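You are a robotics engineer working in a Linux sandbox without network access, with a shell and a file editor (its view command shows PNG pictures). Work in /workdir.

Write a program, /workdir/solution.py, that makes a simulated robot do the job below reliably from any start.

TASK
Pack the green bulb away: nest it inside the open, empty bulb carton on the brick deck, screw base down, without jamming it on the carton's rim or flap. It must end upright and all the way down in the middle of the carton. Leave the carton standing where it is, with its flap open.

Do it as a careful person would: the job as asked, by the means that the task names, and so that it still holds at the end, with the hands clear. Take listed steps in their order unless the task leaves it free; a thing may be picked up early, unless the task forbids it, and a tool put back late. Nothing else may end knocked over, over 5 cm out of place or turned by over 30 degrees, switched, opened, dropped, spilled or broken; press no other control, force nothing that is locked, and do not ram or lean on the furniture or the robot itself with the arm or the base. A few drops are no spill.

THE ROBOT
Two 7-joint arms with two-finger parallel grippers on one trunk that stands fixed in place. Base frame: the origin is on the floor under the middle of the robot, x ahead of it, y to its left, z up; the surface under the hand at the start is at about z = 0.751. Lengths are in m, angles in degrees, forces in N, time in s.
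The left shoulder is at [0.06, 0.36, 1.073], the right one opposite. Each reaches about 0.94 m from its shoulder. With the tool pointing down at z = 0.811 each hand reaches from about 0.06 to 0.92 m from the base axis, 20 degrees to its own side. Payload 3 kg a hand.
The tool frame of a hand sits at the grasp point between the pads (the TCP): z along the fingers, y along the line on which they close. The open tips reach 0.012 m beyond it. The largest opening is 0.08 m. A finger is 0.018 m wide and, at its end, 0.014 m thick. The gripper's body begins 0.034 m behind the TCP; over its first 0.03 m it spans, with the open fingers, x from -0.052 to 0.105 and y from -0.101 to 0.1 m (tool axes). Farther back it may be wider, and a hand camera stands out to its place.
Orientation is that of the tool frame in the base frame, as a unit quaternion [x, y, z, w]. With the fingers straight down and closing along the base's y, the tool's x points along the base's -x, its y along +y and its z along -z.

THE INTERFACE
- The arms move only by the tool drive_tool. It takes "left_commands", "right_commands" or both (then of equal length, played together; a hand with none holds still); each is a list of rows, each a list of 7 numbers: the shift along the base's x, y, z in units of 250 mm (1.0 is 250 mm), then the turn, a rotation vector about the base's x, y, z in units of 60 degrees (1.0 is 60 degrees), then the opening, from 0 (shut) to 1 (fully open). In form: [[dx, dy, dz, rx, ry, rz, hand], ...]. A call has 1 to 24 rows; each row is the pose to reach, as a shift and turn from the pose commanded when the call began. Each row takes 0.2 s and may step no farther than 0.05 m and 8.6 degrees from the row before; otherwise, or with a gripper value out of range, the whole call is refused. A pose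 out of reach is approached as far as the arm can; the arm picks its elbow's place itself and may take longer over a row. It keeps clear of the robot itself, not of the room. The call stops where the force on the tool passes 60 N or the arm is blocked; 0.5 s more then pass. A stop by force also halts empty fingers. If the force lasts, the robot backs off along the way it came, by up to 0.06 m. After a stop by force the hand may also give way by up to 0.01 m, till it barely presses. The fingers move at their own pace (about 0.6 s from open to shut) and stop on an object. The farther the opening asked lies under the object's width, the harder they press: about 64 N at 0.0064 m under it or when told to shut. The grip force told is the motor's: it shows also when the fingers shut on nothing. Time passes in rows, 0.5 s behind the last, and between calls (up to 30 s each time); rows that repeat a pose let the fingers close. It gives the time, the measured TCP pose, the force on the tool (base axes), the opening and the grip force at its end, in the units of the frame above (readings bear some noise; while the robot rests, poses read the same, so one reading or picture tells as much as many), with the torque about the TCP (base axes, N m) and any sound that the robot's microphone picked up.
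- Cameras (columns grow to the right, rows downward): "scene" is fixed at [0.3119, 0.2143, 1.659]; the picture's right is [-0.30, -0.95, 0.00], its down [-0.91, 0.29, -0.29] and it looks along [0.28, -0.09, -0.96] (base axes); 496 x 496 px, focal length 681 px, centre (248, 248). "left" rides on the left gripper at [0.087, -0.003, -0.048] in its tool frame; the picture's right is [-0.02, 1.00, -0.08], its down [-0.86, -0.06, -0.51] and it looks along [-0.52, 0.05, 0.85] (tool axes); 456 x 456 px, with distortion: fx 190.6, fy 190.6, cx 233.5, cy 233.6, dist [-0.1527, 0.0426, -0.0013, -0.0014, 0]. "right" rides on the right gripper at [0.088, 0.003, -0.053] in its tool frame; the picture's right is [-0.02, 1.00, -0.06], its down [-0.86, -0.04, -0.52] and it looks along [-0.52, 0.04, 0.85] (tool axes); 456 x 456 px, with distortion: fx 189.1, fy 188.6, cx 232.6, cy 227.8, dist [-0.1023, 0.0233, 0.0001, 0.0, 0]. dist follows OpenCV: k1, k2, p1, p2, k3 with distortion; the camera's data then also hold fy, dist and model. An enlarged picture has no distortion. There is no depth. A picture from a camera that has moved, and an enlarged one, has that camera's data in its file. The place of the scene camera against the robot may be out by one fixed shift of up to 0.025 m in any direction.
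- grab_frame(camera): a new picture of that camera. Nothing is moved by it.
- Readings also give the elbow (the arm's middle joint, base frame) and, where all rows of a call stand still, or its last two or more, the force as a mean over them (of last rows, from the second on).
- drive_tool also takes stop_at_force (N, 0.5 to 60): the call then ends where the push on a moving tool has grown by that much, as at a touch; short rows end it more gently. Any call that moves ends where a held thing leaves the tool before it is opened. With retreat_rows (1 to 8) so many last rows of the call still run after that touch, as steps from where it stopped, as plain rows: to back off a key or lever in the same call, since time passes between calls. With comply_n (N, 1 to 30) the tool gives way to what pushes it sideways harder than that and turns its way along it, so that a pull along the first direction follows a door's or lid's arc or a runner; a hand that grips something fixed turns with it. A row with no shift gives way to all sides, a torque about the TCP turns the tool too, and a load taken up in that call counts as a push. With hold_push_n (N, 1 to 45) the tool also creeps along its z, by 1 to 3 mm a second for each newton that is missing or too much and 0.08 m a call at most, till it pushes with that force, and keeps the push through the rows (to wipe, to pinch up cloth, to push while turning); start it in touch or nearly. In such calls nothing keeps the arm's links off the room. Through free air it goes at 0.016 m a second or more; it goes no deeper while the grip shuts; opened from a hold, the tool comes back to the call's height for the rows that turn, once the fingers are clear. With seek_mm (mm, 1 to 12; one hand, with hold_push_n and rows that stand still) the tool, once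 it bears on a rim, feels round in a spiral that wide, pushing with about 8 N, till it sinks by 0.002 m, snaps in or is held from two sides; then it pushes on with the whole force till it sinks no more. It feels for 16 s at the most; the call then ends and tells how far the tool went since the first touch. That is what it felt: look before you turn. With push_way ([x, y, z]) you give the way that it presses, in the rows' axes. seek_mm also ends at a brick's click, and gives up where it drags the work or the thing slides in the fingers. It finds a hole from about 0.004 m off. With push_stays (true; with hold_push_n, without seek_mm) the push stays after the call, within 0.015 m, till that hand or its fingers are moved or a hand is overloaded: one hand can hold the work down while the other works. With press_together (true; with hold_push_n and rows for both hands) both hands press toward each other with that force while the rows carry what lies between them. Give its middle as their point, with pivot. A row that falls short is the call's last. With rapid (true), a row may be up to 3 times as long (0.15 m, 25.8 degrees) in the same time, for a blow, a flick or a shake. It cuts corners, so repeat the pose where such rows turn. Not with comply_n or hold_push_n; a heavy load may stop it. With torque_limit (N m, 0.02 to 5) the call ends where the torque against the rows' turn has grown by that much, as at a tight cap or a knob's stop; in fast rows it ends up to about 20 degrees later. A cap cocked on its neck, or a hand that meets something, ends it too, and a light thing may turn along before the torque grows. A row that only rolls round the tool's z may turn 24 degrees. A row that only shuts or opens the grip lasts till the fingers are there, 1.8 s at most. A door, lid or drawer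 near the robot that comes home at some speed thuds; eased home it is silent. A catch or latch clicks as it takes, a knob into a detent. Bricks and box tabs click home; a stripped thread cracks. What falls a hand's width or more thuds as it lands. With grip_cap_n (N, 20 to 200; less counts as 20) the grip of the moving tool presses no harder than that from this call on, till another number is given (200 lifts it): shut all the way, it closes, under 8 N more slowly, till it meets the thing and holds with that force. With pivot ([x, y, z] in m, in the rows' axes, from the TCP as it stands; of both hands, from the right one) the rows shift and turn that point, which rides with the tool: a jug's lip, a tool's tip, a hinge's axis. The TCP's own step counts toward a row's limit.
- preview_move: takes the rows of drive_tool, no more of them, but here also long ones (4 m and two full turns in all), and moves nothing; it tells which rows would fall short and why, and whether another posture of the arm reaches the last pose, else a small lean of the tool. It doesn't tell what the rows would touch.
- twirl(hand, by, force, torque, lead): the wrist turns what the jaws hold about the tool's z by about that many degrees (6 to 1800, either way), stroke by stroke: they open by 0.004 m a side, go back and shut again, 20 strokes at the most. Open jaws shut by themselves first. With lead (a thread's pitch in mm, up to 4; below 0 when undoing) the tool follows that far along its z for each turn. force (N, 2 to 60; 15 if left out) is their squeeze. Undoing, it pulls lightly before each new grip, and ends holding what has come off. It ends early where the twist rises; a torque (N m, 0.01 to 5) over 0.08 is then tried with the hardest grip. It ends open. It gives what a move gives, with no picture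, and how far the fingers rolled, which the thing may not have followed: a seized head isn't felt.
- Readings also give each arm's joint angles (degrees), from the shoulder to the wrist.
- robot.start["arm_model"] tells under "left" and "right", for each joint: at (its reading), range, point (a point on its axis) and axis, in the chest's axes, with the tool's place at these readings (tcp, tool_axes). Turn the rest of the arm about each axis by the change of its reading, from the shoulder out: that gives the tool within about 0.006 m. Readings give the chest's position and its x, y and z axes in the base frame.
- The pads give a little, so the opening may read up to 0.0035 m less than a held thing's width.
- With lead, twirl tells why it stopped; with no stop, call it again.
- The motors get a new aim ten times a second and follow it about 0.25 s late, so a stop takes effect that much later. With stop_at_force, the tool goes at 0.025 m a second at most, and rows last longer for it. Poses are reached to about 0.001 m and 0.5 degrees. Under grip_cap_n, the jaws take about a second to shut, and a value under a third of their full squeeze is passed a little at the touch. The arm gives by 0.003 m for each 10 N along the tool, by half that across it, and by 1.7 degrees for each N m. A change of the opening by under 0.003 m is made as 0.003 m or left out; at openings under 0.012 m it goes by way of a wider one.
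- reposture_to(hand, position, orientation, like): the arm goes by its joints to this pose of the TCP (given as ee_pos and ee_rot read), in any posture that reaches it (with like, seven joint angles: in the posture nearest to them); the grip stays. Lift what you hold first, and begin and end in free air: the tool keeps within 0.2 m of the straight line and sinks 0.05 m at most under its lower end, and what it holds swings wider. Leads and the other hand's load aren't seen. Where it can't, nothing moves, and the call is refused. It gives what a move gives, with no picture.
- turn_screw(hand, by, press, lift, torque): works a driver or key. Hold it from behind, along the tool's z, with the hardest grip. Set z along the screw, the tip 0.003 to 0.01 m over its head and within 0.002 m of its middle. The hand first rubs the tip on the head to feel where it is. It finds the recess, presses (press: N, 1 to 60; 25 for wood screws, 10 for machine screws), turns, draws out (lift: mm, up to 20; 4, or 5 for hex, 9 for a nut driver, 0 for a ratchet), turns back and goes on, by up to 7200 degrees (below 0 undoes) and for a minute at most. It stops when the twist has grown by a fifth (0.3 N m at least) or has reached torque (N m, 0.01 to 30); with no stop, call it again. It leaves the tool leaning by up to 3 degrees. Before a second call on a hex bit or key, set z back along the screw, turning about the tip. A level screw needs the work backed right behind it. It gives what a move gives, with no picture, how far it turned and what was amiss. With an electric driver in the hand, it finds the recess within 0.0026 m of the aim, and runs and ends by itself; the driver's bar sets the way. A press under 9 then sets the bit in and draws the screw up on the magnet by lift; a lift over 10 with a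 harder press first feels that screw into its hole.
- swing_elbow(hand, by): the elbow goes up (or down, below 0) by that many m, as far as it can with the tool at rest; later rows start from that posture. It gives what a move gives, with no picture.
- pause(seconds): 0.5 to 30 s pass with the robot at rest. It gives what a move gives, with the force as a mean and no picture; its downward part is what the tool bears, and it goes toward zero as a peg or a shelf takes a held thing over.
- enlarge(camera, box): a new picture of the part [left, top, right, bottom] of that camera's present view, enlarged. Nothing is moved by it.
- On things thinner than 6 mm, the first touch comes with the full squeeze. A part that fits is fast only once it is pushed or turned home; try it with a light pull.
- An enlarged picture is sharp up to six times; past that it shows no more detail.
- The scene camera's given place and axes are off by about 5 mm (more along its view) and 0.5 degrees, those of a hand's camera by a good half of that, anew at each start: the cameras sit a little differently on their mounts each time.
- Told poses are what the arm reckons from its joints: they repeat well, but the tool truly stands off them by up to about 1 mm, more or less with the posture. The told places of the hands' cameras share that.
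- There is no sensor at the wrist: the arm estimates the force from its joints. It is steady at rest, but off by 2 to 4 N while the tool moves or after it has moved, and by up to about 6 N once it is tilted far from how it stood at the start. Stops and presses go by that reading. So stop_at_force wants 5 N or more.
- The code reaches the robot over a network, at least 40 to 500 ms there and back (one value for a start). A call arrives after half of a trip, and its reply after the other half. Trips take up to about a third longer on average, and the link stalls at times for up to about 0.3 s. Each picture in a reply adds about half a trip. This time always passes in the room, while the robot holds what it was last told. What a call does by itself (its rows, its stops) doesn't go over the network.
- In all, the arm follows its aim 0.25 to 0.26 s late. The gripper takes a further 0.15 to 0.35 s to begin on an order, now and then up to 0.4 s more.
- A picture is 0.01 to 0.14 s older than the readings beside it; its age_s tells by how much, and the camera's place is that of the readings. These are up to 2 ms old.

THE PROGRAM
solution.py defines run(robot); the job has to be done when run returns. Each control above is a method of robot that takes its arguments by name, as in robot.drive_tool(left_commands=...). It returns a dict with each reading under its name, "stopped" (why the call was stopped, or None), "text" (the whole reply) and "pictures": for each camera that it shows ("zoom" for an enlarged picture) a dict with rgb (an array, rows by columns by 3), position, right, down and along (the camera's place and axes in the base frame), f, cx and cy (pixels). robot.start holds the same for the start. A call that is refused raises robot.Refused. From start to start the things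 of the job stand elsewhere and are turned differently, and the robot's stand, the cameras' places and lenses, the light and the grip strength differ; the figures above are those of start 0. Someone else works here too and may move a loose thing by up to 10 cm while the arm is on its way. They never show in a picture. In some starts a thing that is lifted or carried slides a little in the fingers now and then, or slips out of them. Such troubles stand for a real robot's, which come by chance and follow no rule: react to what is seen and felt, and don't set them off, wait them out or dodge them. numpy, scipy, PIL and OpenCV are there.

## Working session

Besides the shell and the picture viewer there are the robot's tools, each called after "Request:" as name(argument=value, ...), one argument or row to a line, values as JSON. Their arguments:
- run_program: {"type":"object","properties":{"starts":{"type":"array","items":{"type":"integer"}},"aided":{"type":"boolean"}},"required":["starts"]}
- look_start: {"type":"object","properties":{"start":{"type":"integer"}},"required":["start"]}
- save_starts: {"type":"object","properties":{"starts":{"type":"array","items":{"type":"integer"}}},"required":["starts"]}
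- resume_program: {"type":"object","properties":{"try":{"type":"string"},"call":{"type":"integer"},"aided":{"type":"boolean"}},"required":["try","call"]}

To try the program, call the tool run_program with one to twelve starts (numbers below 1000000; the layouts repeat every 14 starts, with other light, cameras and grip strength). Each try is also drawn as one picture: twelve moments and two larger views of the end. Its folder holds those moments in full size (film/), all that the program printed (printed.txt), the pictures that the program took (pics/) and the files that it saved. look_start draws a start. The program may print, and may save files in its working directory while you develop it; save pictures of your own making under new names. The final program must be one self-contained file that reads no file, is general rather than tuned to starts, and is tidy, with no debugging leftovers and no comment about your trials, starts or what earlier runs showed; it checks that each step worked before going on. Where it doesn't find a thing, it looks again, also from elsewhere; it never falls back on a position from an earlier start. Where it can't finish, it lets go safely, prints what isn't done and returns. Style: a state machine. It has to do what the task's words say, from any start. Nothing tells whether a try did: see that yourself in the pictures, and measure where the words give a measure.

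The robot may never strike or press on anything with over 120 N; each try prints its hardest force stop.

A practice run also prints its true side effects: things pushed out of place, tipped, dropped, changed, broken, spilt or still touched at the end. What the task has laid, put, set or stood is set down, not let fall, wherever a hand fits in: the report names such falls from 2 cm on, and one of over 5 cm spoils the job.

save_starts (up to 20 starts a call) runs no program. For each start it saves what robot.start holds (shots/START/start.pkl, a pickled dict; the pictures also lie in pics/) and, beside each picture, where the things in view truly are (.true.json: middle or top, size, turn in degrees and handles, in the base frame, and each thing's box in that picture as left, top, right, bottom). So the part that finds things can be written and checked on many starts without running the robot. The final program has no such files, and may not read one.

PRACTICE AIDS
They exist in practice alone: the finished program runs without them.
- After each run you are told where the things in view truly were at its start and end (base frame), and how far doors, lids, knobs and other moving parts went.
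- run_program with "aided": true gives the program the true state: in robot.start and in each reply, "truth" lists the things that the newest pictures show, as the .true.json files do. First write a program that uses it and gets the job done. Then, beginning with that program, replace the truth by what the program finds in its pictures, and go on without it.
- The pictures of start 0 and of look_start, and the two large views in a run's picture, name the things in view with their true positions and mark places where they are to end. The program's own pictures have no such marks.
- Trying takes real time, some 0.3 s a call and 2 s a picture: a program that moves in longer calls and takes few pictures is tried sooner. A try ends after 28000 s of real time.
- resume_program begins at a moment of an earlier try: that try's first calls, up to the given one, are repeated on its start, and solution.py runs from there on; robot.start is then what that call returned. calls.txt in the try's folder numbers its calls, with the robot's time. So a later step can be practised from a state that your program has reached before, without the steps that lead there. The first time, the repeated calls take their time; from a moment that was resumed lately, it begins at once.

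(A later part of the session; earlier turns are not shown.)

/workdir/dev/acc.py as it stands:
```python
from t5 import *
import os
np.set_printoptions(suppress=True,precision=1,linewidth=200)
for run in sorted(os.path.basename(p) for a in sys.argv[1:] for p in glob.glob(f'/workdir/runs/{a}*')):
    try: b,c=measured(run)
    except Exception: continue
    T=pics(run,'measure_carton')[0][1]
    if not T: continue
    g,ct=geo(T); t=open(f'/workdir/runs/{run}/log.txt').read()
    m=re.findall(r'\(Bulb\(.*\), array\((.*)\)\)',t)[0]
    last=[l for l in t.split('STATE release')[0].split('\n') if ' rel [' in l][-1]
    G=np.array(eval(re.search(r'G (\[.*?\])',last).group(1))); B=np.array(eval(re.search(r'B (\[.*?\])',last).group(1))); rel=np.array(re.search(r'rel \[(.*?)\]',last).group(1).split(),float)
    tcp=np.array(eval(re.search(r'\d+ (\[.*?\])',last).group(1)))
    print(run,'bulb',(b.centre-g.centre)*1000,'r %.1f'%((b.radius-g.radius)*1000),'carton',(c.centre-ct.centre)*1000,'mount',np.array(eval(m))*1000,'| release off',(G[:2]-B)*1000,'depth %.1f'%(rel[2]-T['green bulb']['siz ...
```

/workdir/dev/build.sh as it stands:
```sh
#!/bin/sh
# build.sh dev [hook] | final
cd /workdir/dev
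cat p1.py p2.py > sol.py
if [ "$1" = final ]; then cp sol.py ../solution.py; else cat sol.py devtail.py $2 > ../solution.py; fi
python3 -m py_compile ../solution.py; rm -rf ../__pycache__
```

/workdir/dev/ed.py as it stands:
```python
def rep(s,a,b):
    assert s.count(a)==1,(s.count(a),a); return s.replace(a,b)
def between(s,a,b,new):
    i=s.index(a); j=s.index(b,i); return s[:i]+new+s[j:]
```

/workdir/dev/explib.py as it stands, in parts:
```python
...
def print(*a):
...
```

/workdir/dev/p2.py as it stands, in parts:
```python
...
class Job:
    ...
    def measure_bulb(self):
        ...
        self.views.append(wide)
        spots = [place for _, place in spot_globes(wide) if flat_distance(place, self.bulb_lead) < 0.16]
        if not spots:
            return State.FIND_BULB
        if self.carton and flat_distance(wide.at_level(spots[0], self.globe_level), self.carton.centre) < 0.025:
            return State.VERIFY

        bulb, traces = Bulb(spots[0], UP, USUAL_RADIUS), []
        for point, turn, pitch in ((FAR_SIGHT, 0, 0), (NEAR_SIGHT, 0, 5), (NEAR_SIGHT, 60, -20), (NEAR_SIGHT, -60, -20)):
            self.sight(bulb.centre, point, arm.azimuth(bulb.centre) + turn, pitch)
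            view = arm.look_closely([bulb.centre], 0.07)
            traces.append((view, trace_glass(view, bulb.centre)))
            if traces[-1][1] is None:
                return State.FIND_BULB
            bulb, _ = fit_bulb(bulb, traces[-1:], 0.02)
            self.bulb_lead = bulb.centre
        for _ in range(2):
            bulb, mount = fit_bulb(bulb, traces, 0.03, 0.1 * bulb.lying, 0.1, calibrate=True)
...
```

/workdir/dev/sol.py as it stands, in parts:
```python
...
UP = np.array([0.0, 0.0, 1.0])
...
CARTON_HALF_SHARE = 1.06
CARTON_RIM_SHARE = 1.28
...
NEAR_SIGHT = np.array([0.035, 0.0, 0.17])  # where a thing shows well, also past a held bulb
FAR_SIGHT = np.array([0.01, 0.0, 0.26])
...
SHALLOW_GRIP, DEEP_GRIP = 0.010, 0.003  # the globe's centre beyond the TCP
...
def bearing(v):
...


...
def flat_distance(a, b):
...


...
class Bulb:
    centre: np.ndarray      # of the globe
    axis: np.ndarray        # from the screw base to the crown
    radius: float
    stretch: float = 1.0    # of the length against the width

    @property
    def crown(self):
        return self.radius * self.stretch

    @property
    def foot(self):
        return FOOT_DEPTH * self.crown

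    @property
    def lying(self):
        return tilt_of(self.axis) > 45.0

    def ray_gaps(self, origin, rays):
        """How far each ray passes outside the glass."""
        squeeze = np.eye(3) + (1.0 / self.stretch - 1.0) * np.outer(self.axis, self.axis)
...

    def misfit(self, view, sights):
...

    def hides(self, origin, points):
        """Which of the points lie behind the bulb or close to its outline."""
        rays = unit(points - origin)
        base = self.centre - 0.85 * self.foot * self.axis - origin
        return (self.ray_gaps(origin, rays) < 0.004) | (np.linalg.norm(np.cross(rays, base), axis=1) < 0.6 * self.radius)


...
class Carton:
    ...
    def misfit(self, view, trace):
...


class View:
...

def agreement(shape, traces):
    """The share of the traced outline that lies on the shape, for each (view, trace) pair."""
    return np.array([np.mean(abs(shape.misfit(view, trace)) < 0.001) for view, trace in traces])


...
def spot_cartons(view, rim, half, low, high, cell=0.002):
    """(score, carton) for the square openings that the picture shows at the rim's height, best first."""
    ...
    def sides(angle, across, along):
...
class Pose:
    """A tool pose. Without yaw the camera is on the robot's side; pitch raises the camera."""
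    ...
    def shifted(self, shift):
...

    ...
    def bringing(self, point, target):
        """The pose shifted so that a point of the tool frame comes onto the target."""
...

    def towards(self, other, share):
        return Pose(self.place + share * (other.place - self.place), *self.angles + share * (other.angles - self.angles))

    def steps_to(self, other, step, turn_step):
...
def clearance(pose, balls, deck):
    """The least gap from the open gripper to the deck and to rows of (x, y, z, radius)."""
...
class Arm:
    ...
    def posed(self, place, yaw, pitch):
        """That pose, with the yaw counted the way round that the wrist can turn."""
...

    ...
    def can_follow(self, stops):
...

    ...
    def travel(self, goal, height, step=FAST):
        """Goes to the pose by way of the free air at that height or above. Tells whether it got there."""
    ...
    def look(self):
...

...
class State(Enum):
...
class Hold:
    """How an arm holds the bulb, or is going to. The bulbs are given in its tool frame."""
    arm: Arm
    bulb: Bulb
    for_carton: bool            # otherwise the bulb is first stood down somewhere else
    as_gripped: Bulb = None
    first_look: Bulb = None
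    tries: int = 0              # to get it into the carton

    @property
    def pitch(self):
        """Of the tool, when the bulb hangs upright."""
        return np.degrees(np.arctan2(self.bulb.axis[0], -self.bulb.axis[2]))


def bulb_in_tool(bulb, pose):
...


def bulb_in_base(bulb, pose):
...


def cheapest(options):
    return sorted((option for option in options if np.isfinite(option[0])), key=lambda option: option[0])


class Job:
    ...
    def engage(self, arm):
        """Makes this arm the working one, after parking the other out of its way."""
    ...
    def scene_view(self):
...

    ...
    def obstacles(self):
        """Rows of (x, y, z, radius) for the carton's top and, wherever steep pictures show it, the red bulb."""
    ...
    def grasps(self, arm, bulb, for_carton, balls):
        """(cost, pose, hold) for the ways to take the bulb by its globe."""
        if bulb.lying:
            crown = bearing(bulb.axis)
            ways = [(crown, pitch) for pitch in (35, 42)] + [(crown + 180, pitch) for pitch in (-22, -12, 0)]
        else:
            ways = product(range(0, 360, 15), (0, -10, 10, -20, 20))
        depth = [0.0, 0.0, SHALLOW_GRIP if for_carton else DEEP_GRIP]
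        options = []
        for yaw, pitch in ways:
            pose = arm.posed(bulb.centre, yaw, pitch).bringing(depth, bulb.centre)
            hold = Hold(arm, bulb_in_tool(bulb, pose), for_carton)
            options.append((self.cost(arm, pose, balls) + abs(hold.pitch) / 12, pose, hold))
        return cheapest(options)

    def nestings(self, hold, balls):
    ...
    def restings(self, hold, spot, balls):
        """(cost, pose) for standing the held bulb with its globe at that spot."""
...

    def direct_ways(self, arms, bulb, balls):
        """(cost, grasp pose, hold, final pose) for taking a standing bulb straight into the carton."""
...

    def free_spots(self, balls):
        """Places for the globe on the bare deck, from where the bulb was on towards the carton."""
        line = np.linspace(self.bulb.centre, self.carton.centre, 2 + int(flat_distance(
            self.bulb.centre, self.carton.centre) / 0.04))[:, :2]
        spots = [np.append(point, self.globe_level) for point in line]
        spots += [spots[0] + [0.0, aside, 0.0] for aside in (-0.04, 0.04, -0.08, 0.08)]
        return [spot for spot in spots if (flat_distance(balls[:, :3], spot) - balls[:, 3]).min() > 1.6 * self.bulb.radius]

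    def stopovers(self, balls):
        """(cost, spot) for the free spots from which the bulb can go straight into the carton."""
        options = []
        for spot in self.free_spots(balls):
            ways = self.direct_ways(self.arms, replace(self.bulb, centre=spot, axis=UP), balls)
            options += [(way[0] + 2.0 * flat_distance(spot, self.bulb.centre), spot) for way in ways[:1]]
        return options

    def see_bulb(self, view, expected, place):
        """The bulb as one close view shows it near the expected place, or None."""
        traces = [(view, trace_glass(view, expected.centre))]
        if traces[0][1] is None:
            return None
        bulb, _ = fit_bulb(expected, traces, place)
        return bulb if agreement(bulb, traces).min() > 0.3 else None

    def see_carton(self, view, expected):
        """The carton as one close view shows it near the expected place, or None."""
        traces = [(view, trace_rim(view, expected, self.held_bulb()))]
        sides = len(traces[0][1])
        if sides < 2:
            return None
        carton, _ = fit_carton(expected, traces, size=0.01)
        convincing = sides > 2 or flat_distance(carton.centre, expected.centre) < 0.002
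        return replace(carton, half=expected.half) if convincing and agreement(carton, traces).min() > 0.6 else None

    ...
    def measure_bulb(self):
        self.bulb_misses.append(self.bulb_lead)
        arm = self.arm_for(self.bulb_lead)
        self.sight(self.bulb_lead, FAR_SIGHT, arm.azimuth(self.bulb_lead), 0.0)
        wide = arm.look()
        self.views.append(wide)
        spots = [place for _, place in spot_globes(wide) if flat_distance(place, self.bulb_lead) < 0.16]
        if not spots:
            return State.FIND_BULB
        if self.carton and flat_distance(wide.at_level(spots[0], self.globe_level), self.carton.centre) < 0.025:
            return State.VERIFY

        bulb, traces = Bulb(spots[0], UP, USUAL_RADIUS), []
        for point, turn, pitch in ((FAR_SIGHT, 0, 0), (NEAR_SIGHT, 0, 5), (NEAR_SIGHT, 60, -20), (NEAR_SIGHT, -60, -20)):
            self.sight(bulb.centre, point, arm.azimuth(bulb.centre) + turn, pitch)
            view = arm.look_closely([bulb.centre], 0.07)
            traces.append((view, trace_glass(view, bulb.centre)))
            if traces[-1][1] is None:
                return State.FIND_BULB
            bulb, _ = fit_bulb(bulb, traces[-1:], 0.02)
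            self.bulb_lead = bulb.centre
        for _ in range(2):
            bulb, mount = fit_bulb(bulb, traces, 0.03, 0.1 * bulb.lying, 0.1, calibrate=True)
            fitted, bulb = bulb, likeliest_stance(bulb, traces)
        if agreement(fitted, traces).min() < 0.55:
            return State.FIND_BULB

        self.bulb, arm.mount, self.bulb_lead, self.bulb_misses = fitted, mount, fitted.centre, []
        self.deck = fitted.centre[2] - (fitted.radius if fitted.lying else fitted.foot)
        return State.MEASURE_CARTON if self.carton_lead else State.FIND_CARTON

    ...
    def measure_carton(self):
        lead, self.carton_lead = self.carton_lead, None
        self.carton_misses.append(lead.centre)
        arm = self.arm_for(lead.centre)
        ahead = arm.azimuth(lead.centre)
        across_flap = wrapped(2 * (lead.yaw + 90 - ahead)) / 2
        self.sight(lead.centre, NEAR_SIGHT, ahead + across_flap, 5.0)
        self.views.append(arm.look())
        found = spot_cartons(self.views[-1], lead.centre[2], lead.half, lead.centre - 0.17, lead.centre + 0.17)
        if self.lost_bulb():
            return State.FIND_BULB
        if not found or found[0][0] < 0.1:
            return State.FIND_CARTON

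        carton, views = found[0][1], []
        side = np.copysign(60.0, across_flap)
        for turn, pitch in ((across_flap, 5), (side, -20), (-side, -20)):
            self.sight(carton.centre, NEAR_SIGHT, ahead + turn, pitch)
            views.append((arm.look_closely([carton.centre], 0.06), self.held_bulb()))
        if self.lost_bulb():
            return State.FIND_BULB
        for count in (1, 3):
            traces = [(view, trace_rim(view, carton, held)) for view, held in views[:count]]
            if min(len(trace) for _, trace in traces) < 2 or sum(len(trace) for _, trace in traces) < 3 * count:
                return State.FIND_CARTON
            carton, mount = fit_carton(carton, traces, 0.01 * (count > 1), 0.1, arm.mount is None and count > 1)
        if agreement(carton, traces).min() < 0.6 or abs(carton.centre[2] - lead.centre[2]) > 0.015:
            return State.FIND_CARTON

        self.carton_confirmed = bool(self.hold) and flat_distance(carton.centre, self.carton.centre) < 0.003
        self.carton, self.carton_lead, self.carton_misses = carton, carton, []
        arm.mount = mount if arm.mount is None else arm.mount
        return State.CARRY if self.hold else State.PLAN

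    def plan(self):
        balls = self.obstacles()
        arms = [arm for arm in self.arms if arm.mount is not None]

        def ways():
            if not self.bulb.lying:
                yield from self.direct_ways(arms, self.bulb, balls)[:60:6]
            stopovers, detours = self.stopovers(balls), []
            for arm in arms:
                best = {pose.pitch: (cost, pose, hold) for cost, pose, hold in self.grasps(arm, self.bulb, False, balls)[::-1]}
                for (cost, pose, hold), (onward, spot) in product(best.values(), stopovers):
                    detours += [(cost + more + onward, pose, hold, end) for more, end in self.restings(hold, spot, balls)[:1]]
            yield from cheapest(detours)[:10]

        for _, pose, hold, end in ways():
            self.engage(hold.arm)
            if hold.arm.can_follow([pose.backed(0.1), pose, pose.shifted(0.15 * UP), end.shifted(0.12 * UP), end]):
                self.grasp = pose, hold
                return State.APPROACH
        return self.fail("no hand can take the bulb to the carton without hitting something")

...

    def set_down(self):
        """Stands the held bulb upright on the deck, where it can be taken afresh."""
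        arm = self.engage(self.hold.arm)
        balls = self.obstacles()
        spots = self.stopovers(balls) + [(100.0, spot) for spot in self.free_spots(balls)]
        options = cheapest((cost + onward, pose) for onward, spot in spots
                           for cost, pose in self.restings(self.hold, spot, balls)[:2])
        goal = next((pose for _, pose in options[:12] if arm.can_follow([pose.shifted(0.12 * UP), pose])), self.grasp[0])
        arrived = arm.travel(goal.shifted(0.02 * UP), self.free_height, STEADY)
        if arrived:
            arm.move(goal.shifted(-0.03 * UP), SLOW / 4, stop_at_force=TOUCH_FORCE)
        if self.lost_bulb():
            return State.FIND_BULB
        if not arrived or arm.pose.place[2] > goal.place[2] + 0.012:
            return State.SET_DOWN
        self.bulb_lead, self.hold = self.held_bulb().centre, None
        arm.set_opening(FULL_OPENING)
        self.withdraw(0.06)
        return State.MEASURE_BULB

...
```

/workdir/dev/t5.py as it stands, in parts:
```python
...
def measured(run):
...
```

```bash
cd /workdir/dev; python3 - <<'E'
from ed import *
s=open('p1.py').read()
s=rep(s,'''def agreement(shape, traces):
    """The share of the traced outline that lies on the shape, for each (view, trace) pair."""
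    return np.array([np.mean(abs(shape.misfit(view, trace)) < 0.001) for view, trace in traces])
''','''def agreement(shape, traces, lenient=False):
    """The share of the traced outline that lies on the shape, for each (view, trace) pair."""
    tolerance = 0.0025 if lenient else 0.0012
    return np.array([np.mean(abs(shape.misfit(view, trace)) < tolerance) for view, trace in traces])
''')
s=rep(s,'''    @property
    def lying(self):
''','''    @property
    def screw_base(self):
        return self.centre - 0.85 * self.foot * self.axis

    @property
    def lying(self):
''')
s=rep(s,'''        base = self.centre - 0.85 * self.foot * self.axis - origin
        return (self.ray_gaps(origin, rays) < 0.004) | (np.linalg.norm(np.cross(rays, base), axis=1) < 0.6 * self.radius)
''','''        past_base = np.linalg.norm(np.cross(rays, self.screw_base - origin), axis=1)
        return (self.ray_gaps(origin, rays) < 0.004) | (past_base < 0.6 * self.radius)
''')
open('p1.py','w').write(s)

s=open('p2.py').read()
s=rep(s,'''        return Pose(self.place + share * (other.place - self.place), *self.angles + share * (other.angles - self.angles))
''','''        angles = self.angles + share * (other.angles - self.angles)
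        return Pose(self.place + share * (other.place - self.place), *angles)
''')
s=rep(s,'''    for_carton: bool            # otherwise the bulb is first stood down somewhere else
''','''    for_carton: bool            # otherwise the bulb is first set down somewhere else
    lay_at: Pose = None         # where it is laid down again, if it cannot be stood up with this hold
''')
s=rep(s,'''def cheapest(options):''','''def grasp_of(arm, bulb, yaw, pitch, for_carton):
    """The pose in which the fingers close on the globe, and the hold that they then have."""
    depth = SHALLOW_GRIP if for_carton else DEEP_GRIP
    pose = arm.posed(bulb.centre, yaw, pitch).bringing([0.0, 0.0, depth], bulb.centre)
    return pose, Hold(arm, bulb_in_tool(bulb, pose), for_carton)


def room_at(place, balls):
    return (flat_distance(balls[:, :3], place) - balls[:, 3]).min()


def cheapest(options):''')
s=rep(s,'''        depth = [0.0, 0.0, SHALLOW_GRIP if for_carton else DEEP_GRIP]
        options = []
        for yaw, pitch in ways:
            pose = arm.posed(bulb.centre, yaw, pitch).bringing(depth, bulb.centre)
            hold = Hold(arm, bulb_in_tool(bulb, pose), for_carton)
            options.append((self.cost(arm, pose, balls) + abs(hold.pitch) / 12, pose, hold))
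        return cheapest(options)
''','''        grasps = [grasp_of(arm, bulb, yaw, pitch, for_carton) for yaw, pitch in ways]
        return cheapest((self.cost(arm, pose, balls) + abs(hold.pitch) / 12, pose, hold) for pose, hold in grasps)
''')
s=between(s,'    def free_spots(','    def stopovers(','''    def free_spots(self, balls):
        """Places for the standing bulb's globe: from where it was on towards the carton, and to the sides."""
        count = 2 + int(flat_distance(self.bulb.centre, self.carton.centre) / 0.04)
        line = np.linspace(self.bulb.centre, self.carton.centre, count)
        spots = [np.append(point[:2], self.globe_level) for point in line]
        spots += [spots[0] + [0.0, aside, 0.0] for aside in (-0.04, 0.04, -0.08, 0.08)]
        return [spot for spot in spots if room_at(spot, balls) > 1.6 * self.bulb.radius]

''')
s=rep(s,'''    def see_bulb(self''','''    def detours(self, arms, balls):
        """(cost, grasp pose, hold, final pose) for first standing the bulb at a stopover."""
        stopovers, options = self.stopovers(balls), []
        for arm in arms:
            best_by_pitch = {grasp[1].pitch: grasp for grasp in self.grasps(arm, self.bulb, False, balls)[::-1]}
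            for (cost, pose, hold), (onward, spot) in product(best_by_pitch.values(), stopovers):
                options += [(cost + more + onward, pose, hold, end)
                            for more, end in self.restings(hold, spot, balls)[:1]]
        return cheapest(options)

    def turnings(self, arms, balls):
        """(cost, grasp pose, hold, final pose) for first laying a lying bulb so that it can be stood up."""
        grasps = [grasp_of(arm, self.bulb, bearing(self.bulb.axis) + side + skew, pitch, False)
                  for arm, side, skew, pitch in product(arms, (0, 180), (0, -15, 15, -30, 30), (-22, -12, 0, 18, 35))]
        grasps = cheapest((self.cost(hold.arm, pose, balls), pose, hold) for pose, hold in grasps)
        options = []
        for (_, pose, hold), spot, yaw in product(grasps[:1], self.free_spots(balls), range(0, 360, 30)):
            spot = np.append(spot[:2], self.bulb.centre[2])
            end = hold.arm.posed(spot, yaw, pose.pitch).bringing(hold.bulb.centre, spot)
            laid = bulb_in_base(hold.bulb, end)
            cost = self.cost(hold.arm, end, balls) + 2.0 * flat_distance(spot, self.bulb.centre)
            if room_at(laid.screw_base, balls) > laid.radius:
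                options += [(cost + onward[0], pose, replace(hold, lay_at=end), end)
                            for onward in self.grasps(hold.arm, laid, False, balls)[:1]]
        return cheapest(options)

    def ways(self, arms, balls):
        """Ways to go on with the bulb, the most direct ones first."""
        if not self.bulb.lying:
            yield from self.direct_ways(arms, self.bulb, balls)[:60:6]
        yield from self.detours(arms, balls)[:10]
        if self.bulb.lying:
            yield from self.turnings(arms, balls)[:10]

    def see_bulb(self''')
s=between(s,'    def plan(self):','''            self.engage(hold.arm)''','''    def plan(self):
        calibrated = [arm for arm in self.arms if arm.mount is not None]
        for _, pose, hold, end in self.ways(calibrated, self.obstacles()):
''')
s=rep(s,'''        if agreement(fitted, traces).min() < 0.55:''','''        if agreement(fitted, traces, lenient=len(self.bulb_misses) > 1).min() < 0.6:''')
s=rep(s,'''        if agreement(carton, traces).min() < 0.6 or abs(carton.centre[2] - lead.centre[2]) > 0.015:
            return State.FIND_CARTON
''','''        views_agree = agreement(carton, traces, lenient=len(self.carton_misses) > 1).min() > 0.6
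        if not views_agree or abs(carton.centre[2] - lead.centre[2]) > 0.015:
            return State.FIND_CARTON if self.hold else State.MEASURE_BULB
''')
s=rep(s,'''            return State.FIND_BULB
        for back in (0.12, 0.045, 0.0):''','''            return State.FIND_BULB
        planned_gap = min(clearance(goal, self.obstacles(), self.deck), 0.02)
        self.views += [self.scene_view(), self.arm.look()]
        found = self.cartons_near(self.views[-1], self.bulb.centre)
        if found and found[0][0] > 0.25 and flat_distance(found[0][1].centre, self.carton.centre) > 0.012:
            self.carton_lead = found[0][1]
            return State.MEASURE_CARTON
        if clearance(goal, self.obstacles(), self.deck) < planned_gap - 0.012:
            return State.PLAN
        for back in (0.12, 0.045, 0.0):''')
s=rep(s,'''        found = spot_cartons(self.views[-1], lead.centre[2], lead.half, lead.centre - 0.17, lead.centre + 0.17)
''','''        found = self.cartons_near(self.views[-1], lead.centre)
''')
s=rep(s,'''    def see_carton(self''','''    def cartons_near(self, view, place):
        return spot_cartons(view, self.rim_level, CARTON_HALF_SHARE * self.bulb.radius, place - 0.17, place + 0.17)

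    def see_carton(self''')
s=between(s,'    def set_down(self):','''        arrived = arm.travel(goal.shifted(0.02''','''    def set_down(self):
        """Puts the held bulb on the deck, where it can be taken afresh."""
        arm = self.engage(self.hold.arm)
        goal = self.hold.lay_at or self.resting_pose()
''')
s=rep(s,'''    def see_bulb(self''','''    def resting_pose(self):
        """The best pose for standing the held bulb on the deck; failing that, the one it was picked up in."""
        balls = self.obstacles()
        spots = self.stopovers(balls) + [(100.0, spot) for spot in self.free_spots(balls)]
        options = cheapest((cost + onward, pose) for onward, spot in spots
                           for cost, pose in self.restings(self.hold, spot, balls)[:2])
        in_reach = (pose for _, pose in options[:12] if self.arm.can_follow([pose.shifted(0.12 * UP), pose]))
        return next(in_reach, self.grasp[0])

    def see_bulb(self''')
open('p2.py','w').write(s)
E
./build.sh final; awk 'length>120{print FILENAME": "FNR}' sol.py; python3 - <<'E'
import sys; sys.path.insert(0,'/workdir/dev')
from t5 import *
import os
for run in sorted(os.path.basename(p) for p in glob.glob('/workdir/runs/007*')+glob.glob('/workdir/runs/010*')):
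    b,c=measured(run); print(run,'rim guess err %.1f'%((b.centre[2]+CARTON_RIM_SHARE*b.crown-c.centre[2])*1000),'half %.1f'%((CARTON_HALF_SHARE*b.radius-c.half)*1000))
E
```

```text
sol.py: 1037
007_start30 rim guess err 0.2 half 0.1
007_start32 rim guess err 1.2 half -0.3
007_start33 rim guess err 0.4 half 0.1
007_start34 rim guess err -1.4 half 0.3
007_start35 rim guess err 0.1 half 0.5
007_start37 rim guess err -0.6 half 0.2
007_start38 rim guess err -0.3 half 0.2
007_start40 rim guess err 0.0 half 0.2
007_start41 rim guess err -0.5 half 0.1
007_start43 rim guess err -1.3 half 0.3
010_start100012 rim guess err -0.0 half 0.1
010_start12 rim guess err -0.5 half 0.4
010_start200005 rim guess err 0.3 half 0.3
010_start300007 rim guess err -0.5 half 0.3
010_start400010 rim guess err 0.3 half 0.0
010_start500003 rim guess err 1.5 half -0.5
010_start600013 rim guess err -0.5 half 0.4
010_start700000 rim guess err -0.4 half 0.4
```

```bash
cd /workdir/dev; python3 - <<'E'
from ed import *
s=open('p2.py').read()
s=rep(s,'''        self.views += [self.scene_view(), self.arm.look()]
''','''        self.views.append(self.arm.look())
''')
s=rep(s,'''        for point, turn, pitch in ((FAR_SIGHT, 0, 0), (NEAR_SIGHT, 0, 5), (NEAR_SIGHT, 60, -20), (NEAR_SIGHT, -60, -20)):
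''','''        viewpoints = (FAR_SIGHT, 0, 0), (NEAR_SIGHT, 0, 5), (NEAR_SIGHT, 60, -20), (NEAR_SIGHT, -60, -20)
        for point, turn, pitch in viewpoints:
''')
open('p2.py','w').write(s)
E
cp hooks.py h.py; echo "_SCEN={12:('topple',100),8:('topple',150),10:('topple',60),9:('topple',20),11:('giveup',),13:('carton',0.012,-0.008)}" >> h.py; ./build.sh dev h.py
```

```text
(no output)
```

Request:
run_program(
  starts=[12,8,10,9,11,13],
  aided=true,
)

```text
start 12: the program ran to its end; ended at 418 s after 255 calls; force stops 0; side effects: none; picture: runs/011_start12/film.png
truly, at the start (base frame, m): green bulb middle [0.773, -0.175, 0.809], turned 80.0 degrees; light bulb box middle [0.655, 0.064, 0.813], turned -59.0 degrees; bulb box lid middle [0.712, 0.098, 0.888], turned to 150.0 degrees (shut 0.0, open 150.0); red bulb middle [0.675, -0.36, 0.809], turned -93.0 degrees
truly, at the end (base frame, m): green bulb middle [0.655, 0.063, 0.811], turned -179.0 degrees; light bulb box middle [0.655, 0.064, 0.813], turned -59.0 degrees; bulb box lid middle [0.712, 0.098, 0.888], turned to 150.0 degrees (shut 0.0, open 150.0); blackened bulb middle [0.705, 0.652, 0.847], turned -93.0 degrees; test clamp lid middle [0.695, 0.534, 0.794], turned to -0.0 degrees (shut 0.0, open 100.0); taped-off cord end middle [0.958, -0.016, 0.76], turned 99.0 degrees
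truly, parts that move: bulb box lid turns from 0 (shut) to 150 (open) degrees: 150 at the start, 150 to 150 on the way, 150 at the end; test clamp lid turns from 0 (shut) to 100 (open) degrees: -0 at the start, -0 to -0 on the way, -0 at the end
scenario topple [100]
Done: the green bulb is down in the middle of the carton.
FB MB FC MC P A G C FB MB MC P A FB MB MC P A G SD MB MC P A G SD MB MC P A G C N R V 417.8

start 8: the program ran to its end; ended at 130 s after 80 calls; force stops 0; side effects: none; picture: runs/011_start8/film.png
truly, at the start (base frame, m): green bulb middle [0.685, -0.034, 0.838], turned -25.0 degrees; light bulb box middle [0.668, 0.064, 0.842], turned -91.0 degrees; red bulb middle [0.623, -0.184, 0.838], turned -96.0 degrees; bulb box lid middle [0.727, 0.063, 0.916], turned to 150.0 degrees (shut 0.0, open 150.0)
truly, at the end (base frame, m): green bulb middle [0.723, -0.014, 0.807], turned 42.0 degrees; light bulb box middle [0.668, 0.065, 0.842], turned -90.0 degrees; bulb box lid middle [0.728, 0.065, 0.916], turned to 150.0 degrees (shut 0.0, open 150.0); red bulb middle [0.623, -0.184, 0.838], turned -96.0 degrees; blackened bulb middle [0.675, 0.499, 0.876], turned -96.0 degrees; test clamp lid middle [0.661, 0.393, 0.822], turned to -0.0 degrees (shut 0.0, open 100.0); breaker switch middle [0.684, 0.663, 0.856], turned to -28.0 degrees (shut -28.0, open 28.0)
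truly, parts that move: bulb box lid turns from 0 (shut) to 150 (open) degrees: 150 at the start, 150 to 150 on the way, 150 at the end; breaker switch turns from -28 (shut) to 28 (open) degrees: -28 at the start, -28 to -28 on the way, -28 at the end; test clamp lid turns from 0 (shut) to 100 (open) degrees: -0 at the start, -0 to -0 on the way, -0 at the end
scenario topple [150]
Not done: the green bulb is not packed away, as no hand can take the bulb to the carton without hitting something.
FB MB FC MC P A G C FB MB MC P GU 130.2

start 10: the program ran to its end; ended at 108 s after 81 calls; force stops 0; side effects: none; picture: runs/011_start10/film.png
truly, at the start (base frame, m): green bulb middle [0.612, -0.02, 0.801], turned -47.0 degrees; light bulb box middle [0.733, -0.054, 0.805], turned 4.0 degrees; red bulb middle [0.715, -0.323, 0.801], turned -93.0 degrees; bulb box lid middle [0.729, 0.004, 0.876], turned to 150.0 degrees (shut 0.0, open 150.0); test clamp lid middle [0.703, 0.368, 0.786], turned to -0.0 degrees (shut 0.0, open 100.0); blackened bulb middle [0.713, 0.47, 0.838], turned -93.0 degrees
truly, at the end (base frame, m): green bulb middle [0.61, -0.04, 0.772], turned -39.0 degrees; light bulb box middle [0.733, -0.054, 0.805], turned 4.0 degrees; bulb box lid middle [0.729, 0.004, 0.876], turned to 150.0 degrees (shut 0.0, open 150.0); red bulb middle [0.715, -0.323, 0.801], turned -93.0 degrees; taped-off cord end middle [0.92, -0.129, 0.754], turned -40.0 degrees; long red wire middle [1.051, -0.081, 0.762]; blackened bulb middle [0.713, 0.47, 0.838], turned -93.0 degrees; thin blue wire middle [1.078, -0.024, 0.758]; breaker switch middle [0.716, 0.629, 0.818], turned to -28.0 degrees (shut -28.0, open 28.0); pale red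 wire middle [1.088, -0.048, 0.757]
truly, parts that move: bulb box lid turns from 0 (shut) to 150 (open) degrees: 150 at the start, 150 to 150 on the way, 150 at the end; test clamp lid turns from 0 (shut) to 100 (open) degrees: -0 at the start, -0 to -0 on the way, -0 at the end; breaker switch turns from -28 (shut) to 28 (open) degrees: -28 at the start, -28 to -28 on the way, -28 at the end
scenario topple [60]
Not done: the green bulb is not packed away, as no hand can take the bulb to the carton without hitting something.
FB MB FC MC P A G C FB MB MC P GU 108.4

start 9: the program ran to its end; ended at 428 s after 215 calls; force stops 0; side effects: none; picture: runs/011_start9/film.png
truly, at the start (base frame, m): green bulb middle [0.662, 0.017, 0.729], turned 85.0 degrees; light bulb box middle [0.638, -0.188, 0.733], turned -61.0 degrees; red bulb middle [0.665, -0.382, 0.729], turned -90.0 degrees; bulb box lid middle [0.689, -0.16, 0.798], turned to 150.0 degrees (shut 0.0, open 150.0)
truly, at the end (base frame, m): green bulb middle [0.639, -0.187, 0.731], turned 158.0 degrees; light bulb box middle [0.638, -0.188, 0.733], turned -61.0 degrees; bulb box lid middle [0.689, -0.16, 0.798], turned to 150.0 degrees (shut 0.0, open 150.0); red bulb middle [0.665, -0.382, 0.729], turned -90.0 degrees; test clamp lid middle [0.651, 0.448, 0.716], turned to -0.0 degrees (shut 0.0, open 100.0); white banner offcut middle [0.975, -0.379, 0.683], its own corners [[0.816, -0.106, 0.683], [1.041, -0.669, 0.683], [1.091, -0.65, 0.683], [0.986, -0.177, 0.685]], 100% lying open
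truly, parts that move: bulb box lid turns from 0 (shut) to 150 (open) degrees: 150 at the start, 150 to 150 on the way, 150 at the end; test clamp lid turns from 0 (shut) to 100 (open) degrees: -0 at the start, -0 to -0 on the way, -0 at the end; breaker switch turns from -28 (shut) to 28 (open) degrees: -28 at the start, -28 to -28 on the way, -28 at the end
scenario topple [20]
Done: the green bulb is down in the middle of the carton.
FB MB FC MC P A G C FB MB MC P A G SD MB MC P A G SD MB MC P A G C N R V 427.2

start 11: the program ran to its end; ended at 76 s after 53 calls; force stops 0; side effects: none; picture: runs/011_start11/film.png
truly, at the start (base frame, m): green bulb middle [0.678, 0.1, 0.757], turned -1.0 degrees; light bulb box middle [0.728, 0.205, 0.76], turned -73.0 degrees; test clamp lid middle [0.653, 0.486, 0.742], turned to -0.0 degrees (shut 0.0, open 100.0); blackened bulb middle [0.659, 0.593, 0.791], turned -91.0 degrees; red bulb middle [0.659, -0.093, 0.757], turned -91.0 degrees; bulb box lid middle [0.786, 0.222, 0.829], turned to 150.0 degrees (shut 0.0, open 150.0)
truly, at the end (base frame, m): green bulb middle [0.678, 0.02, 0.757], turned -151.0 degrees; light bulb box middle [0.728, 0.205, 0.76], turned -73.0 degrees; red bulb middle [0.659, -0.093, 0.757], turned -91.0 degrees; bulb box lid middle [0.786, 0.222, 0.829], turned to 150.0 degrees (shut 0.0, open 150.0); taped-off cord end middle [0.904, -0.03, 0.712], turned 34.0 degrees; long red wire middle [1.043, 0.027, 0.72]; thin blue wire middle [1.059, 0.091, 0.717]; short blue wire end middle [1.028, -0.138, 0.71], turned -35.0 degrees; bright blue wire middle [1.073, 0.094, 0.718]; short blue wire middle [1.084, 0.071, 0.722]; pale red wire middle [1.086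, 0.077, 0.716]
truly, parts that move: test clamp lid turns from 0 (shut) to 100 (open) degrees: -0 at the start, -0 to -0 on the way, -0 at the end; bulb box lid turns from 0 (shut) to 150 (open) degrees: 150 at the start, 150 to 150 on the way, 150 at the end
scenario giveup []
Not done: the green bulb is not packed away, as test.
FB MB FC MC P A G C SD GU 76.2

start 13: the program ran to its end; ended at 114 s after 62 calls; force stops 0; side effects: none; picture: runs/011_start13/film.png
truly, at the start (base frame, m): green bulb middle [0.666, -0.336, 0.756], turned 77.0 degrees; light bulb box middle [0.714, -0.099, 0.76], turned -111.0 degrees; bulb box lid middle [0.768, -0.12, 0.829], turned to 150.0 degrees (shut 0.0, open 150.0); red bulb middle [0.629, -0.482, 0.756], turned -96.0 degrees
truly, at the end (base frame, m): green bulb middle [0.717, -0.095, 0.759], turned 82.0 degrees; light bulb box middle [0.715, -0.098, 0.76], turned -111.0 degrees; bulb box lid middle [0.768, -0.119, 0.829], turned to 150.0 degrees (shut 0.0, open 150.0); long red wire middle [1.029, -0.14, 0.718]; thin blue wire middle [1.054, -0.082, 0.716]; blackened bulb middle [0.718, 0.429, 0.792], turned -96.0 degrees; short blue wire end middle [1.006, -0.297, 0.709], turned -44.0 degrees; bright blue wire middle [1.069, -0.08, 0.717]; short blue wire middle [1.077, -0.101, 0.721]; pale red wire middle [1.079, -0.097, 0.715]; looped blue wire middle [1.083, -0.141, 0.71]; taped brown cord middle [1.071, -0.244, 0.712]; looped red wire middle [1.114, -0.112, 0.722]; red bulb middle [0.629, -0.482, 0.756], turned -96.0 degrees; ribbed cream lamp holder middle [1.122, -0.089, 0.725], turned 157.0 degrees
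truly, parts that move: bulb box lid turns from 0 (shut) to 150 (open) degrees: 150 at the start, 150 to 150 on the way, 150 at the end; test clamp lid turns from 0 (shut) to 100 (open) degrees: -0 at the start, -0 to -0 on the way, -0 at the end
scenario carton [0.012, -0.008]
Done: the green bulb is down in the middle of the carton.
FB MB FC MC P A G C N R V 112.9
```

```bash
cd /workdir/dev; grep -- "->" ../runs/011_start9/log.txt | cut -c1-60 | tr '\n' ';'; echo; grep -- "-> MEASURE_CARTON\|-> PLAN" ../runs/011_start10/log.txt | tail -2 | cut -c1-200; awk '/STATE approach/{n++} n==2' ../runs/011_start12/log.txt | head -16 | cut -c1-250;  sed -n '/STATE nest/,$p' ../runs/011_start13/log.txt | cut -c1-200; python3 acc.py 011; grep EXTRA ../runs/011*/log.txt | cut -c1-260; grep -h -A3 "STATE approach" ../runs/011*/log.txt | grep cartons | cut -c1-100
```

```text
   0.0   -> MEASURE_BULB cpu 0.1 [0.6726 0.0189 0.7304];  28.7   -> FIND_CARTON cpu 0.3 (Bulb(centre=array([0.6631, ;  28.7   -> MEASURE_CARTON cpu 2.3 Carton(centre=array([ 0.6;  56.0   -> PLAN cpu 0.3 (Carton(centre=array([ 0.6388, -0.1;  56.0   -> APPROACH cpu 0.1 ('right', Pose(place=array([0.6;  74.2   -> GRIP cpu 0.3 ;  82.4   -> CARRY cpu 0.0 ; 102.7   -> FIND_BULB cpu 0.1 ; 102.7   -> MEASURE_BULB cpu 0.0 [ 0.6731 -0.0237  0.6962]; 128.7   -> MEASURE_CARTON cpu 0.3 (Bulb(centre=array([ 0.66; 146.4   -> PLAN cpu 0.3 (Carton(centre=array([ 0.6386, -0.1; 151.2   -> APPROACH cpu 0.3 ('left', Pose(place=array([ 0.6; 172.2   -> GRIP cpu 0.3 ; 180.4   -> SET_DOWN cpu 0.0 ; 202.2   -> MEASURE_BULB cpu 0.0 ; 232.5   -> MEASURE_CARTON cpu 0.3 (Bulb(centre=array([0.669; 257.5   -> PLAN cpu 0.3 (Carton(centre=array([ 0.6388, -0.1; 262.6   -> APPROACH cpu 0.4 ('left', Pose(place=array([0.66; 286.3   -> GRIP cpu 0.3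 ; 294.4   -> SET_DOWN cpu 0.0 ; 316.4   -> MEASURE_BULB cpu 0.3 ; 342.0   -> MEASURE_CARTON cpu 0.3 (Bulb(centre=array([0.669; 365.2   -> PLAN cpu 0.2 (Carton(centre=array([ 0.6387, -0.1; 365.2   -> APPROACH cpu 0.1 ('right', Pose(place=array([0.6; 383.9   -> GRIP cpu 0.3 ; 392.2   -> CARRY cpu 0.0 ; 399.4   -> NEST cpu 0.1 ; 415.4   -> RELEASE cpu 0.2 ; 422.1   -> VERIFY cpu 0.0 ; 427.2   -> DONE cpu 0.1 ;
  92.4   -> MEASURE_CARTON cpu 0.4 (Bulb(centre=array([ 0.6262, -0.0244,  0.776 ]), axis=array([0.6639, 0.7149, 0.2194]), radius=np.float64(0.02772931461267326), stretch=np.float64(1.047699541802222))
 106.8   -> PLAN cpu 0.3 (Carton(centre=array([ 0.7349, -0.0538,  0.8598]), yaw=np.float64(94.23025120724974), half=np.float64(0.02887379152470808)), array([-0.0002,  0.0023, -0.0012,  0.0009,  0.0039
 130.4 STATE approach
 134.6    #83 right 11 [0.8003, -0.1977, 0.9556] [ 24. -22.  -0.] [0.9, 0.3, -0.5] 0.08 G [0.83, -0.196, 0.782] rel [ 38.9  -9.6 171.5] tilt 76 B [0.655, 0.064] 
 136.1    #84 right 4 [0.8005, -0.1974, 0.9025] [ 24. -22.   0.] [0.7, 0.4, 0.6] 0.08 G [0.83, -0.196, 0.782] rel [ 19.8 -11.  122. ] tilt 76 B [0.655, 0.064] 
 136.1    #85 grab_frame {'camera': 'right'}
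 136.1       cartons [(0.01, [0.847, -0.209], 210.0), (0.01, [0.767, -0.213], 295.0), (0.0, [0.797, -0.201], 120.0)]
 137.9    #87 enlarge {'camera': 'right', 'box': [172, 136, 305, 268]}
 137.9       fit Bulb d [-0.5 -0.8 -0.6] q [0.8] tilt 76.6
 142.1    #88 right 6 [0.8261, -0.1861, 0.8329] [ 24. -22.   0.] [0.2, 0.8, 0.5] 0.08 G [0.83, -0.196, 0.782] rel [ 19.6 -10.8  47. ] tilt 76 B [0.655, 0.064] 
 143.3    #90 enlarge {'camera': 'right', 'box': [146, 158, 338, 349]}
 143.3       fit Bulb d [-0.  -0.1 -1.8] q [0.58] tilt 76.6
 146.2    #91 right 5 [0.8418, -0.1793, 0.7908] [ 24. -22.   0.] [-0.4, 0.8, 1.7] 0.08 G [0.83, -0.196, 0.782] rel [ 19.6 -10.5   1.5] tilt 76 B [0.655, 0.064] 
 147.5    #93 enlarge {'camera': 'right', 'box': [113, 186, 378, 451]}
 147.5       fit Bulb d [ 7.4  5.2 -3.8] q [0.31] tilt 76.6
 150.5    #94 right 9 [0.8006, -0.198, 0.9024] [ 24. -22.  -0.] [0.6, 1.3, 1.2] 0.08 G [0.83, -0.196, 0.782] rel [ 19.2  -9.5 122.1] tilt 76 B [0.655, 0.064] 
 150.5   -> FIND_BULB cpu 0.3 
 150.5 STATE find_bulb
  85.8 STATE nest
  87.2    #48 enlarge {'camera': 'right', 'box': [54, 109, 399, 454]}
  87.2       fit Carton d [-12.1   8.1   0. ] q [1.] [4]
  87.2       fit Bulb d [-0.6  0.9  0.3] q [0.61] tilt 0.5
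  87.2       swing 4.0
  91.2    #49 right 11 [0.7142, -0.0991, 0.9067] [-21.   0.  -0.] [-1.1, 0.0, 0.1] 0.0528 G [0.715, -0.098, 0.875] rel [-0.5  1.4 31.7] tilt 4 B [0.714, -0.099] 
  92.6    #51 enlarge {'camera': 'right', 'box': [61, 125, 390, 454]}
  92.6       fit Carton d [0.3 0.4 0. ] q [1.] [3]
  92.6       fit Bulb d [-0.4  1.   0.4] q [0.72] tilt 0.3
  92.6       swing 4.0
  96.5    #52 right 11 [0.7149, -0.0988, 0.8614] [-21.   0.  -0.] [-1.7, 0.9, 1.2] 0.0528 G [0.715, -0.097, 0.83] rel [ 0.4  1.8 31.4] tilt 4 B [0.714, -0.099] 
  98.1    #54 enlarge {'camera': 'right', 'box': [74, 150, 377, 453]}
  98.1       fit Carton d [ 0.  -0.2  0. ] q [1.] [3]
  98.1       fit Bulb d [-1.   0.8  0.5] q [0.72] tilt 0.3
  98.1       swing 3.0
 101.5    #55 right 9 [0.7138, -0.099, 0.8284] [-20.  -0.   0.] [-0.6, -0.8, 1.2] 0.0523 G [0.715, -0.097, 0.797] rel [-0.3  2.2 31.4] tilt 6 B [0.714, -0.099] 
 101.5   -> RELEASE cpu 0.2 
 101.5 STATE release
 103.7    #56 right 4 [0.7138, -0.099, 0.8285] [-20.  -0.   0.] [-0.6, -0.5, 1.4] 0.0593 G [0.717, -0.095, 0.759] rel [-1.4  4.7 69.5] tilt 4 B [0.715, -0.098] 
 105.9    #57 right 6 [0.7136, -0.0996, 0.8883] [-20.  -0.   0.] [-0.6, 0.6, -2.4] 0.0593 G [0.717, -0.095, 0.759] rel [ -1.1   5.1 129.3] tilt 4 B [0.715, -0.098] 
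 107.9    #58 right 4 [0.7136, -0.0996, 0.8882] [-20.  -0.   0.] [-0.5, 0.6, -2.2] 0.0801 G [0.717, -0.095, 0.759] rel [ -1.1   5.1 129.2] tilt 4 B [0.715, -0.098] 
 107.9   -> VERIFY cpu 0.0 
 107.9 STATE verify
 109.5    #59 right 3 [0.7134, -0.0995, 0.8933] [-20.  -0.   0.] [-1.5, 0.5, -2.6] 0.0801 G [0.717, -0.095, 0.759] rel [ -1.3   5.1 134.3] tilt 4 B [0.715, -0.098] 
 111.4    #60 right 5 [0.7633, -0.1257, 0.9788] [-20.   7.   2.] [-2.1, 0.8, -0.5] 0.0801 G [0.717, -0.095, 0.759] rel [ 27.    2.9 225.1] tilt 4 B [0.715, -0.098] 
 112.9    #62 enlarge {'camera': 'right', 'box': [151, 47, 305, 201]}
 112.9       fit Carton d [0.3 0.6 0. ] q [1.] [4]
 112.9       fit Bulb d [1.  2.8 6.4] q [1.] tilt 0.0
 112.9   -> DONE cpu 0.1 
011_start10 bulb [ 1.1  0.  -0.1] r -0.7 carton [1.7 0.2 0.9] mount [ 0.6  1.2  2.2 -1.7  0.9 -0.9] | release off [-123.   14.] depth 229.2 tipgap 157.9 tilt 77
011_start11 bulb [ 0.  -0.2  0.6] r -0.1 carton [ 0.8 -0.1  0.9] mount [ 0.  -3.  -0.   1.9 -2.3 -1.7] | release off [ -50. -185.] depth 117.5 tipgap 70.7 tilt 0
011_start12 bulb [ 0.2 -1.6 -0.6] r 0.5 carton [ 0.6 -1.1 -0.5] mount [-1.4  1.7  0.9  4.   2.8  0.4] | release off [0. 0.] depth 9.7 tipgap 2.5 tilt 1
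011_start13 bulb [-0.3  0.4  0.9] r -0.2 carton [ 0.1 -0.3  0.4] mount [-2.6  0.6  1.7  2.  -0.6 -1.7] | release off [1. 2.] depth 9.9 tipgap 2.9 tilt 6
011_start8 bulb [-0.3  0.3  0.4] r 0.1 carton [-0.9  0.3  0.3] mount [-1.3  1.4  1.2 -0.5  1.9  0.9] | release off [ 55. -79.] depth 262.3 tipgap 159.2 tilt 78
011_start9 bulb [ 1.1 -0.1  0.3] r -0.3 carton [ 0.8 -0.3  0.8] mount [-3.  -2.6 -3.2  0.7 -2.6  0.3] | release off [1. 1.] depth 9.7 tipgap 1.9 tilt 0
../runs/011_start11/log.txt:  71.2    #50 left 22 [0.678, 0.0197, 0.7883] [-105.    0.    0.] [1.3, -0.2, 0.3] 0.0547 G [0.678, 0.02, 0.757] rel [ 0.2 -0.2 31.3] tilt 0 B [0.728, 0.205] EXTRA ["stopped in row 22 (left hand): the force on the tool changed by as
../runs/011_start12/log.txt: 232.2    #144 right 22 [0.8195, -0.1498, 0.7888] [ 90. -22.  -0.] [1.9, 1.0, 2.1] 0.0629 G [0.83, -0.167, 0.782] rel [ 18.5 -10.5  -0.2] tilt 76 B [0.655, 0.064] EXTRA ["stopped in row 22 (right hand): the force on the tool changed
../runs/011_start12/log.txt: 321.4    #194 right 22 [0.7724, -0.0893, 0.8343] [ 45. -34.   0.] [0.7, 0.8, 1.9] 0.061 G [0.773, -0.088, 0.809] rel [12.9  0.4 21.8] tilt 1 B [0.655, 0.064] EXTRA ["stopped in row 21 (right hand): the force on the tool changed by 
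../runs/011_start9/log.txt: 197.6    #101 left 22 [0.6687, 0.0039, 0.7109] [-180.   -0.    0.] [-0.5, 2.0, 3.1] 0.0542 G [0.685, 0.013, 0.704] rel [16.3 -9.1  6.9] tilt 78 B [0.638, -0.188] EXTRA ["stopped in row 22 (left hand): the force on the tool changed b
../runs/011_start9/log.txt: 311.9    #154 left 22 [0.6686, 0.0447, 0.7516] [-60. -35.   0.] [-0.1, 1.9, 0.6] 0.0526 G [0.67, 0.042, 0.729] rel [10.4 -0.2 20.3] tilt 0 B [0.638, -0.188] EXTRA ["stopped in row 22 (left hand): the force on the tool changed by as 
  41.6       cartons [(0.19, [0.725, -0.054], 95.0), (0.04, [0.703, -0.054], 185.0), (0.03, [0.725, 
  38.8       cartons [(0.31, [0.728, 0.204], 15.0), (0.09, [0.728, 0.204], 195.0), (0.09, [0.728, 0.
  51.0       cartons [(0.02, [0.817, -0.139], 290.0), (0.02, [0.847, -0.127], 120.0), (0.02, [0.839,
 369.5       cartons [(0.02, [0.847, -0.089], 115.0), (0.02, [0.819, -0.101], 285.0), (0.02, [0.821,
  57.2       cartons [(0.03, [0.758, -0.242], 115.0), (0.02, [0.758, -0.242], 295.0), (0.02, [0.74, 
  51.9       cartons [(0.29, [0.667, 0.066], 0.0), (0.04, [0.667, 0.04], 270.0), (0.04, [0.667, 0.04
  60.5       cartons [(0.03, [0.781, -0.035], 125.0), (0.03, [0.767, -0.045], 270.0), (0.02, [0.767,
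 370.1       cartons [(0.03, [0.781, -0.025], 130.0), (0.03, [0.767, -0.035], 270.0), (0.02, [0.767,
```

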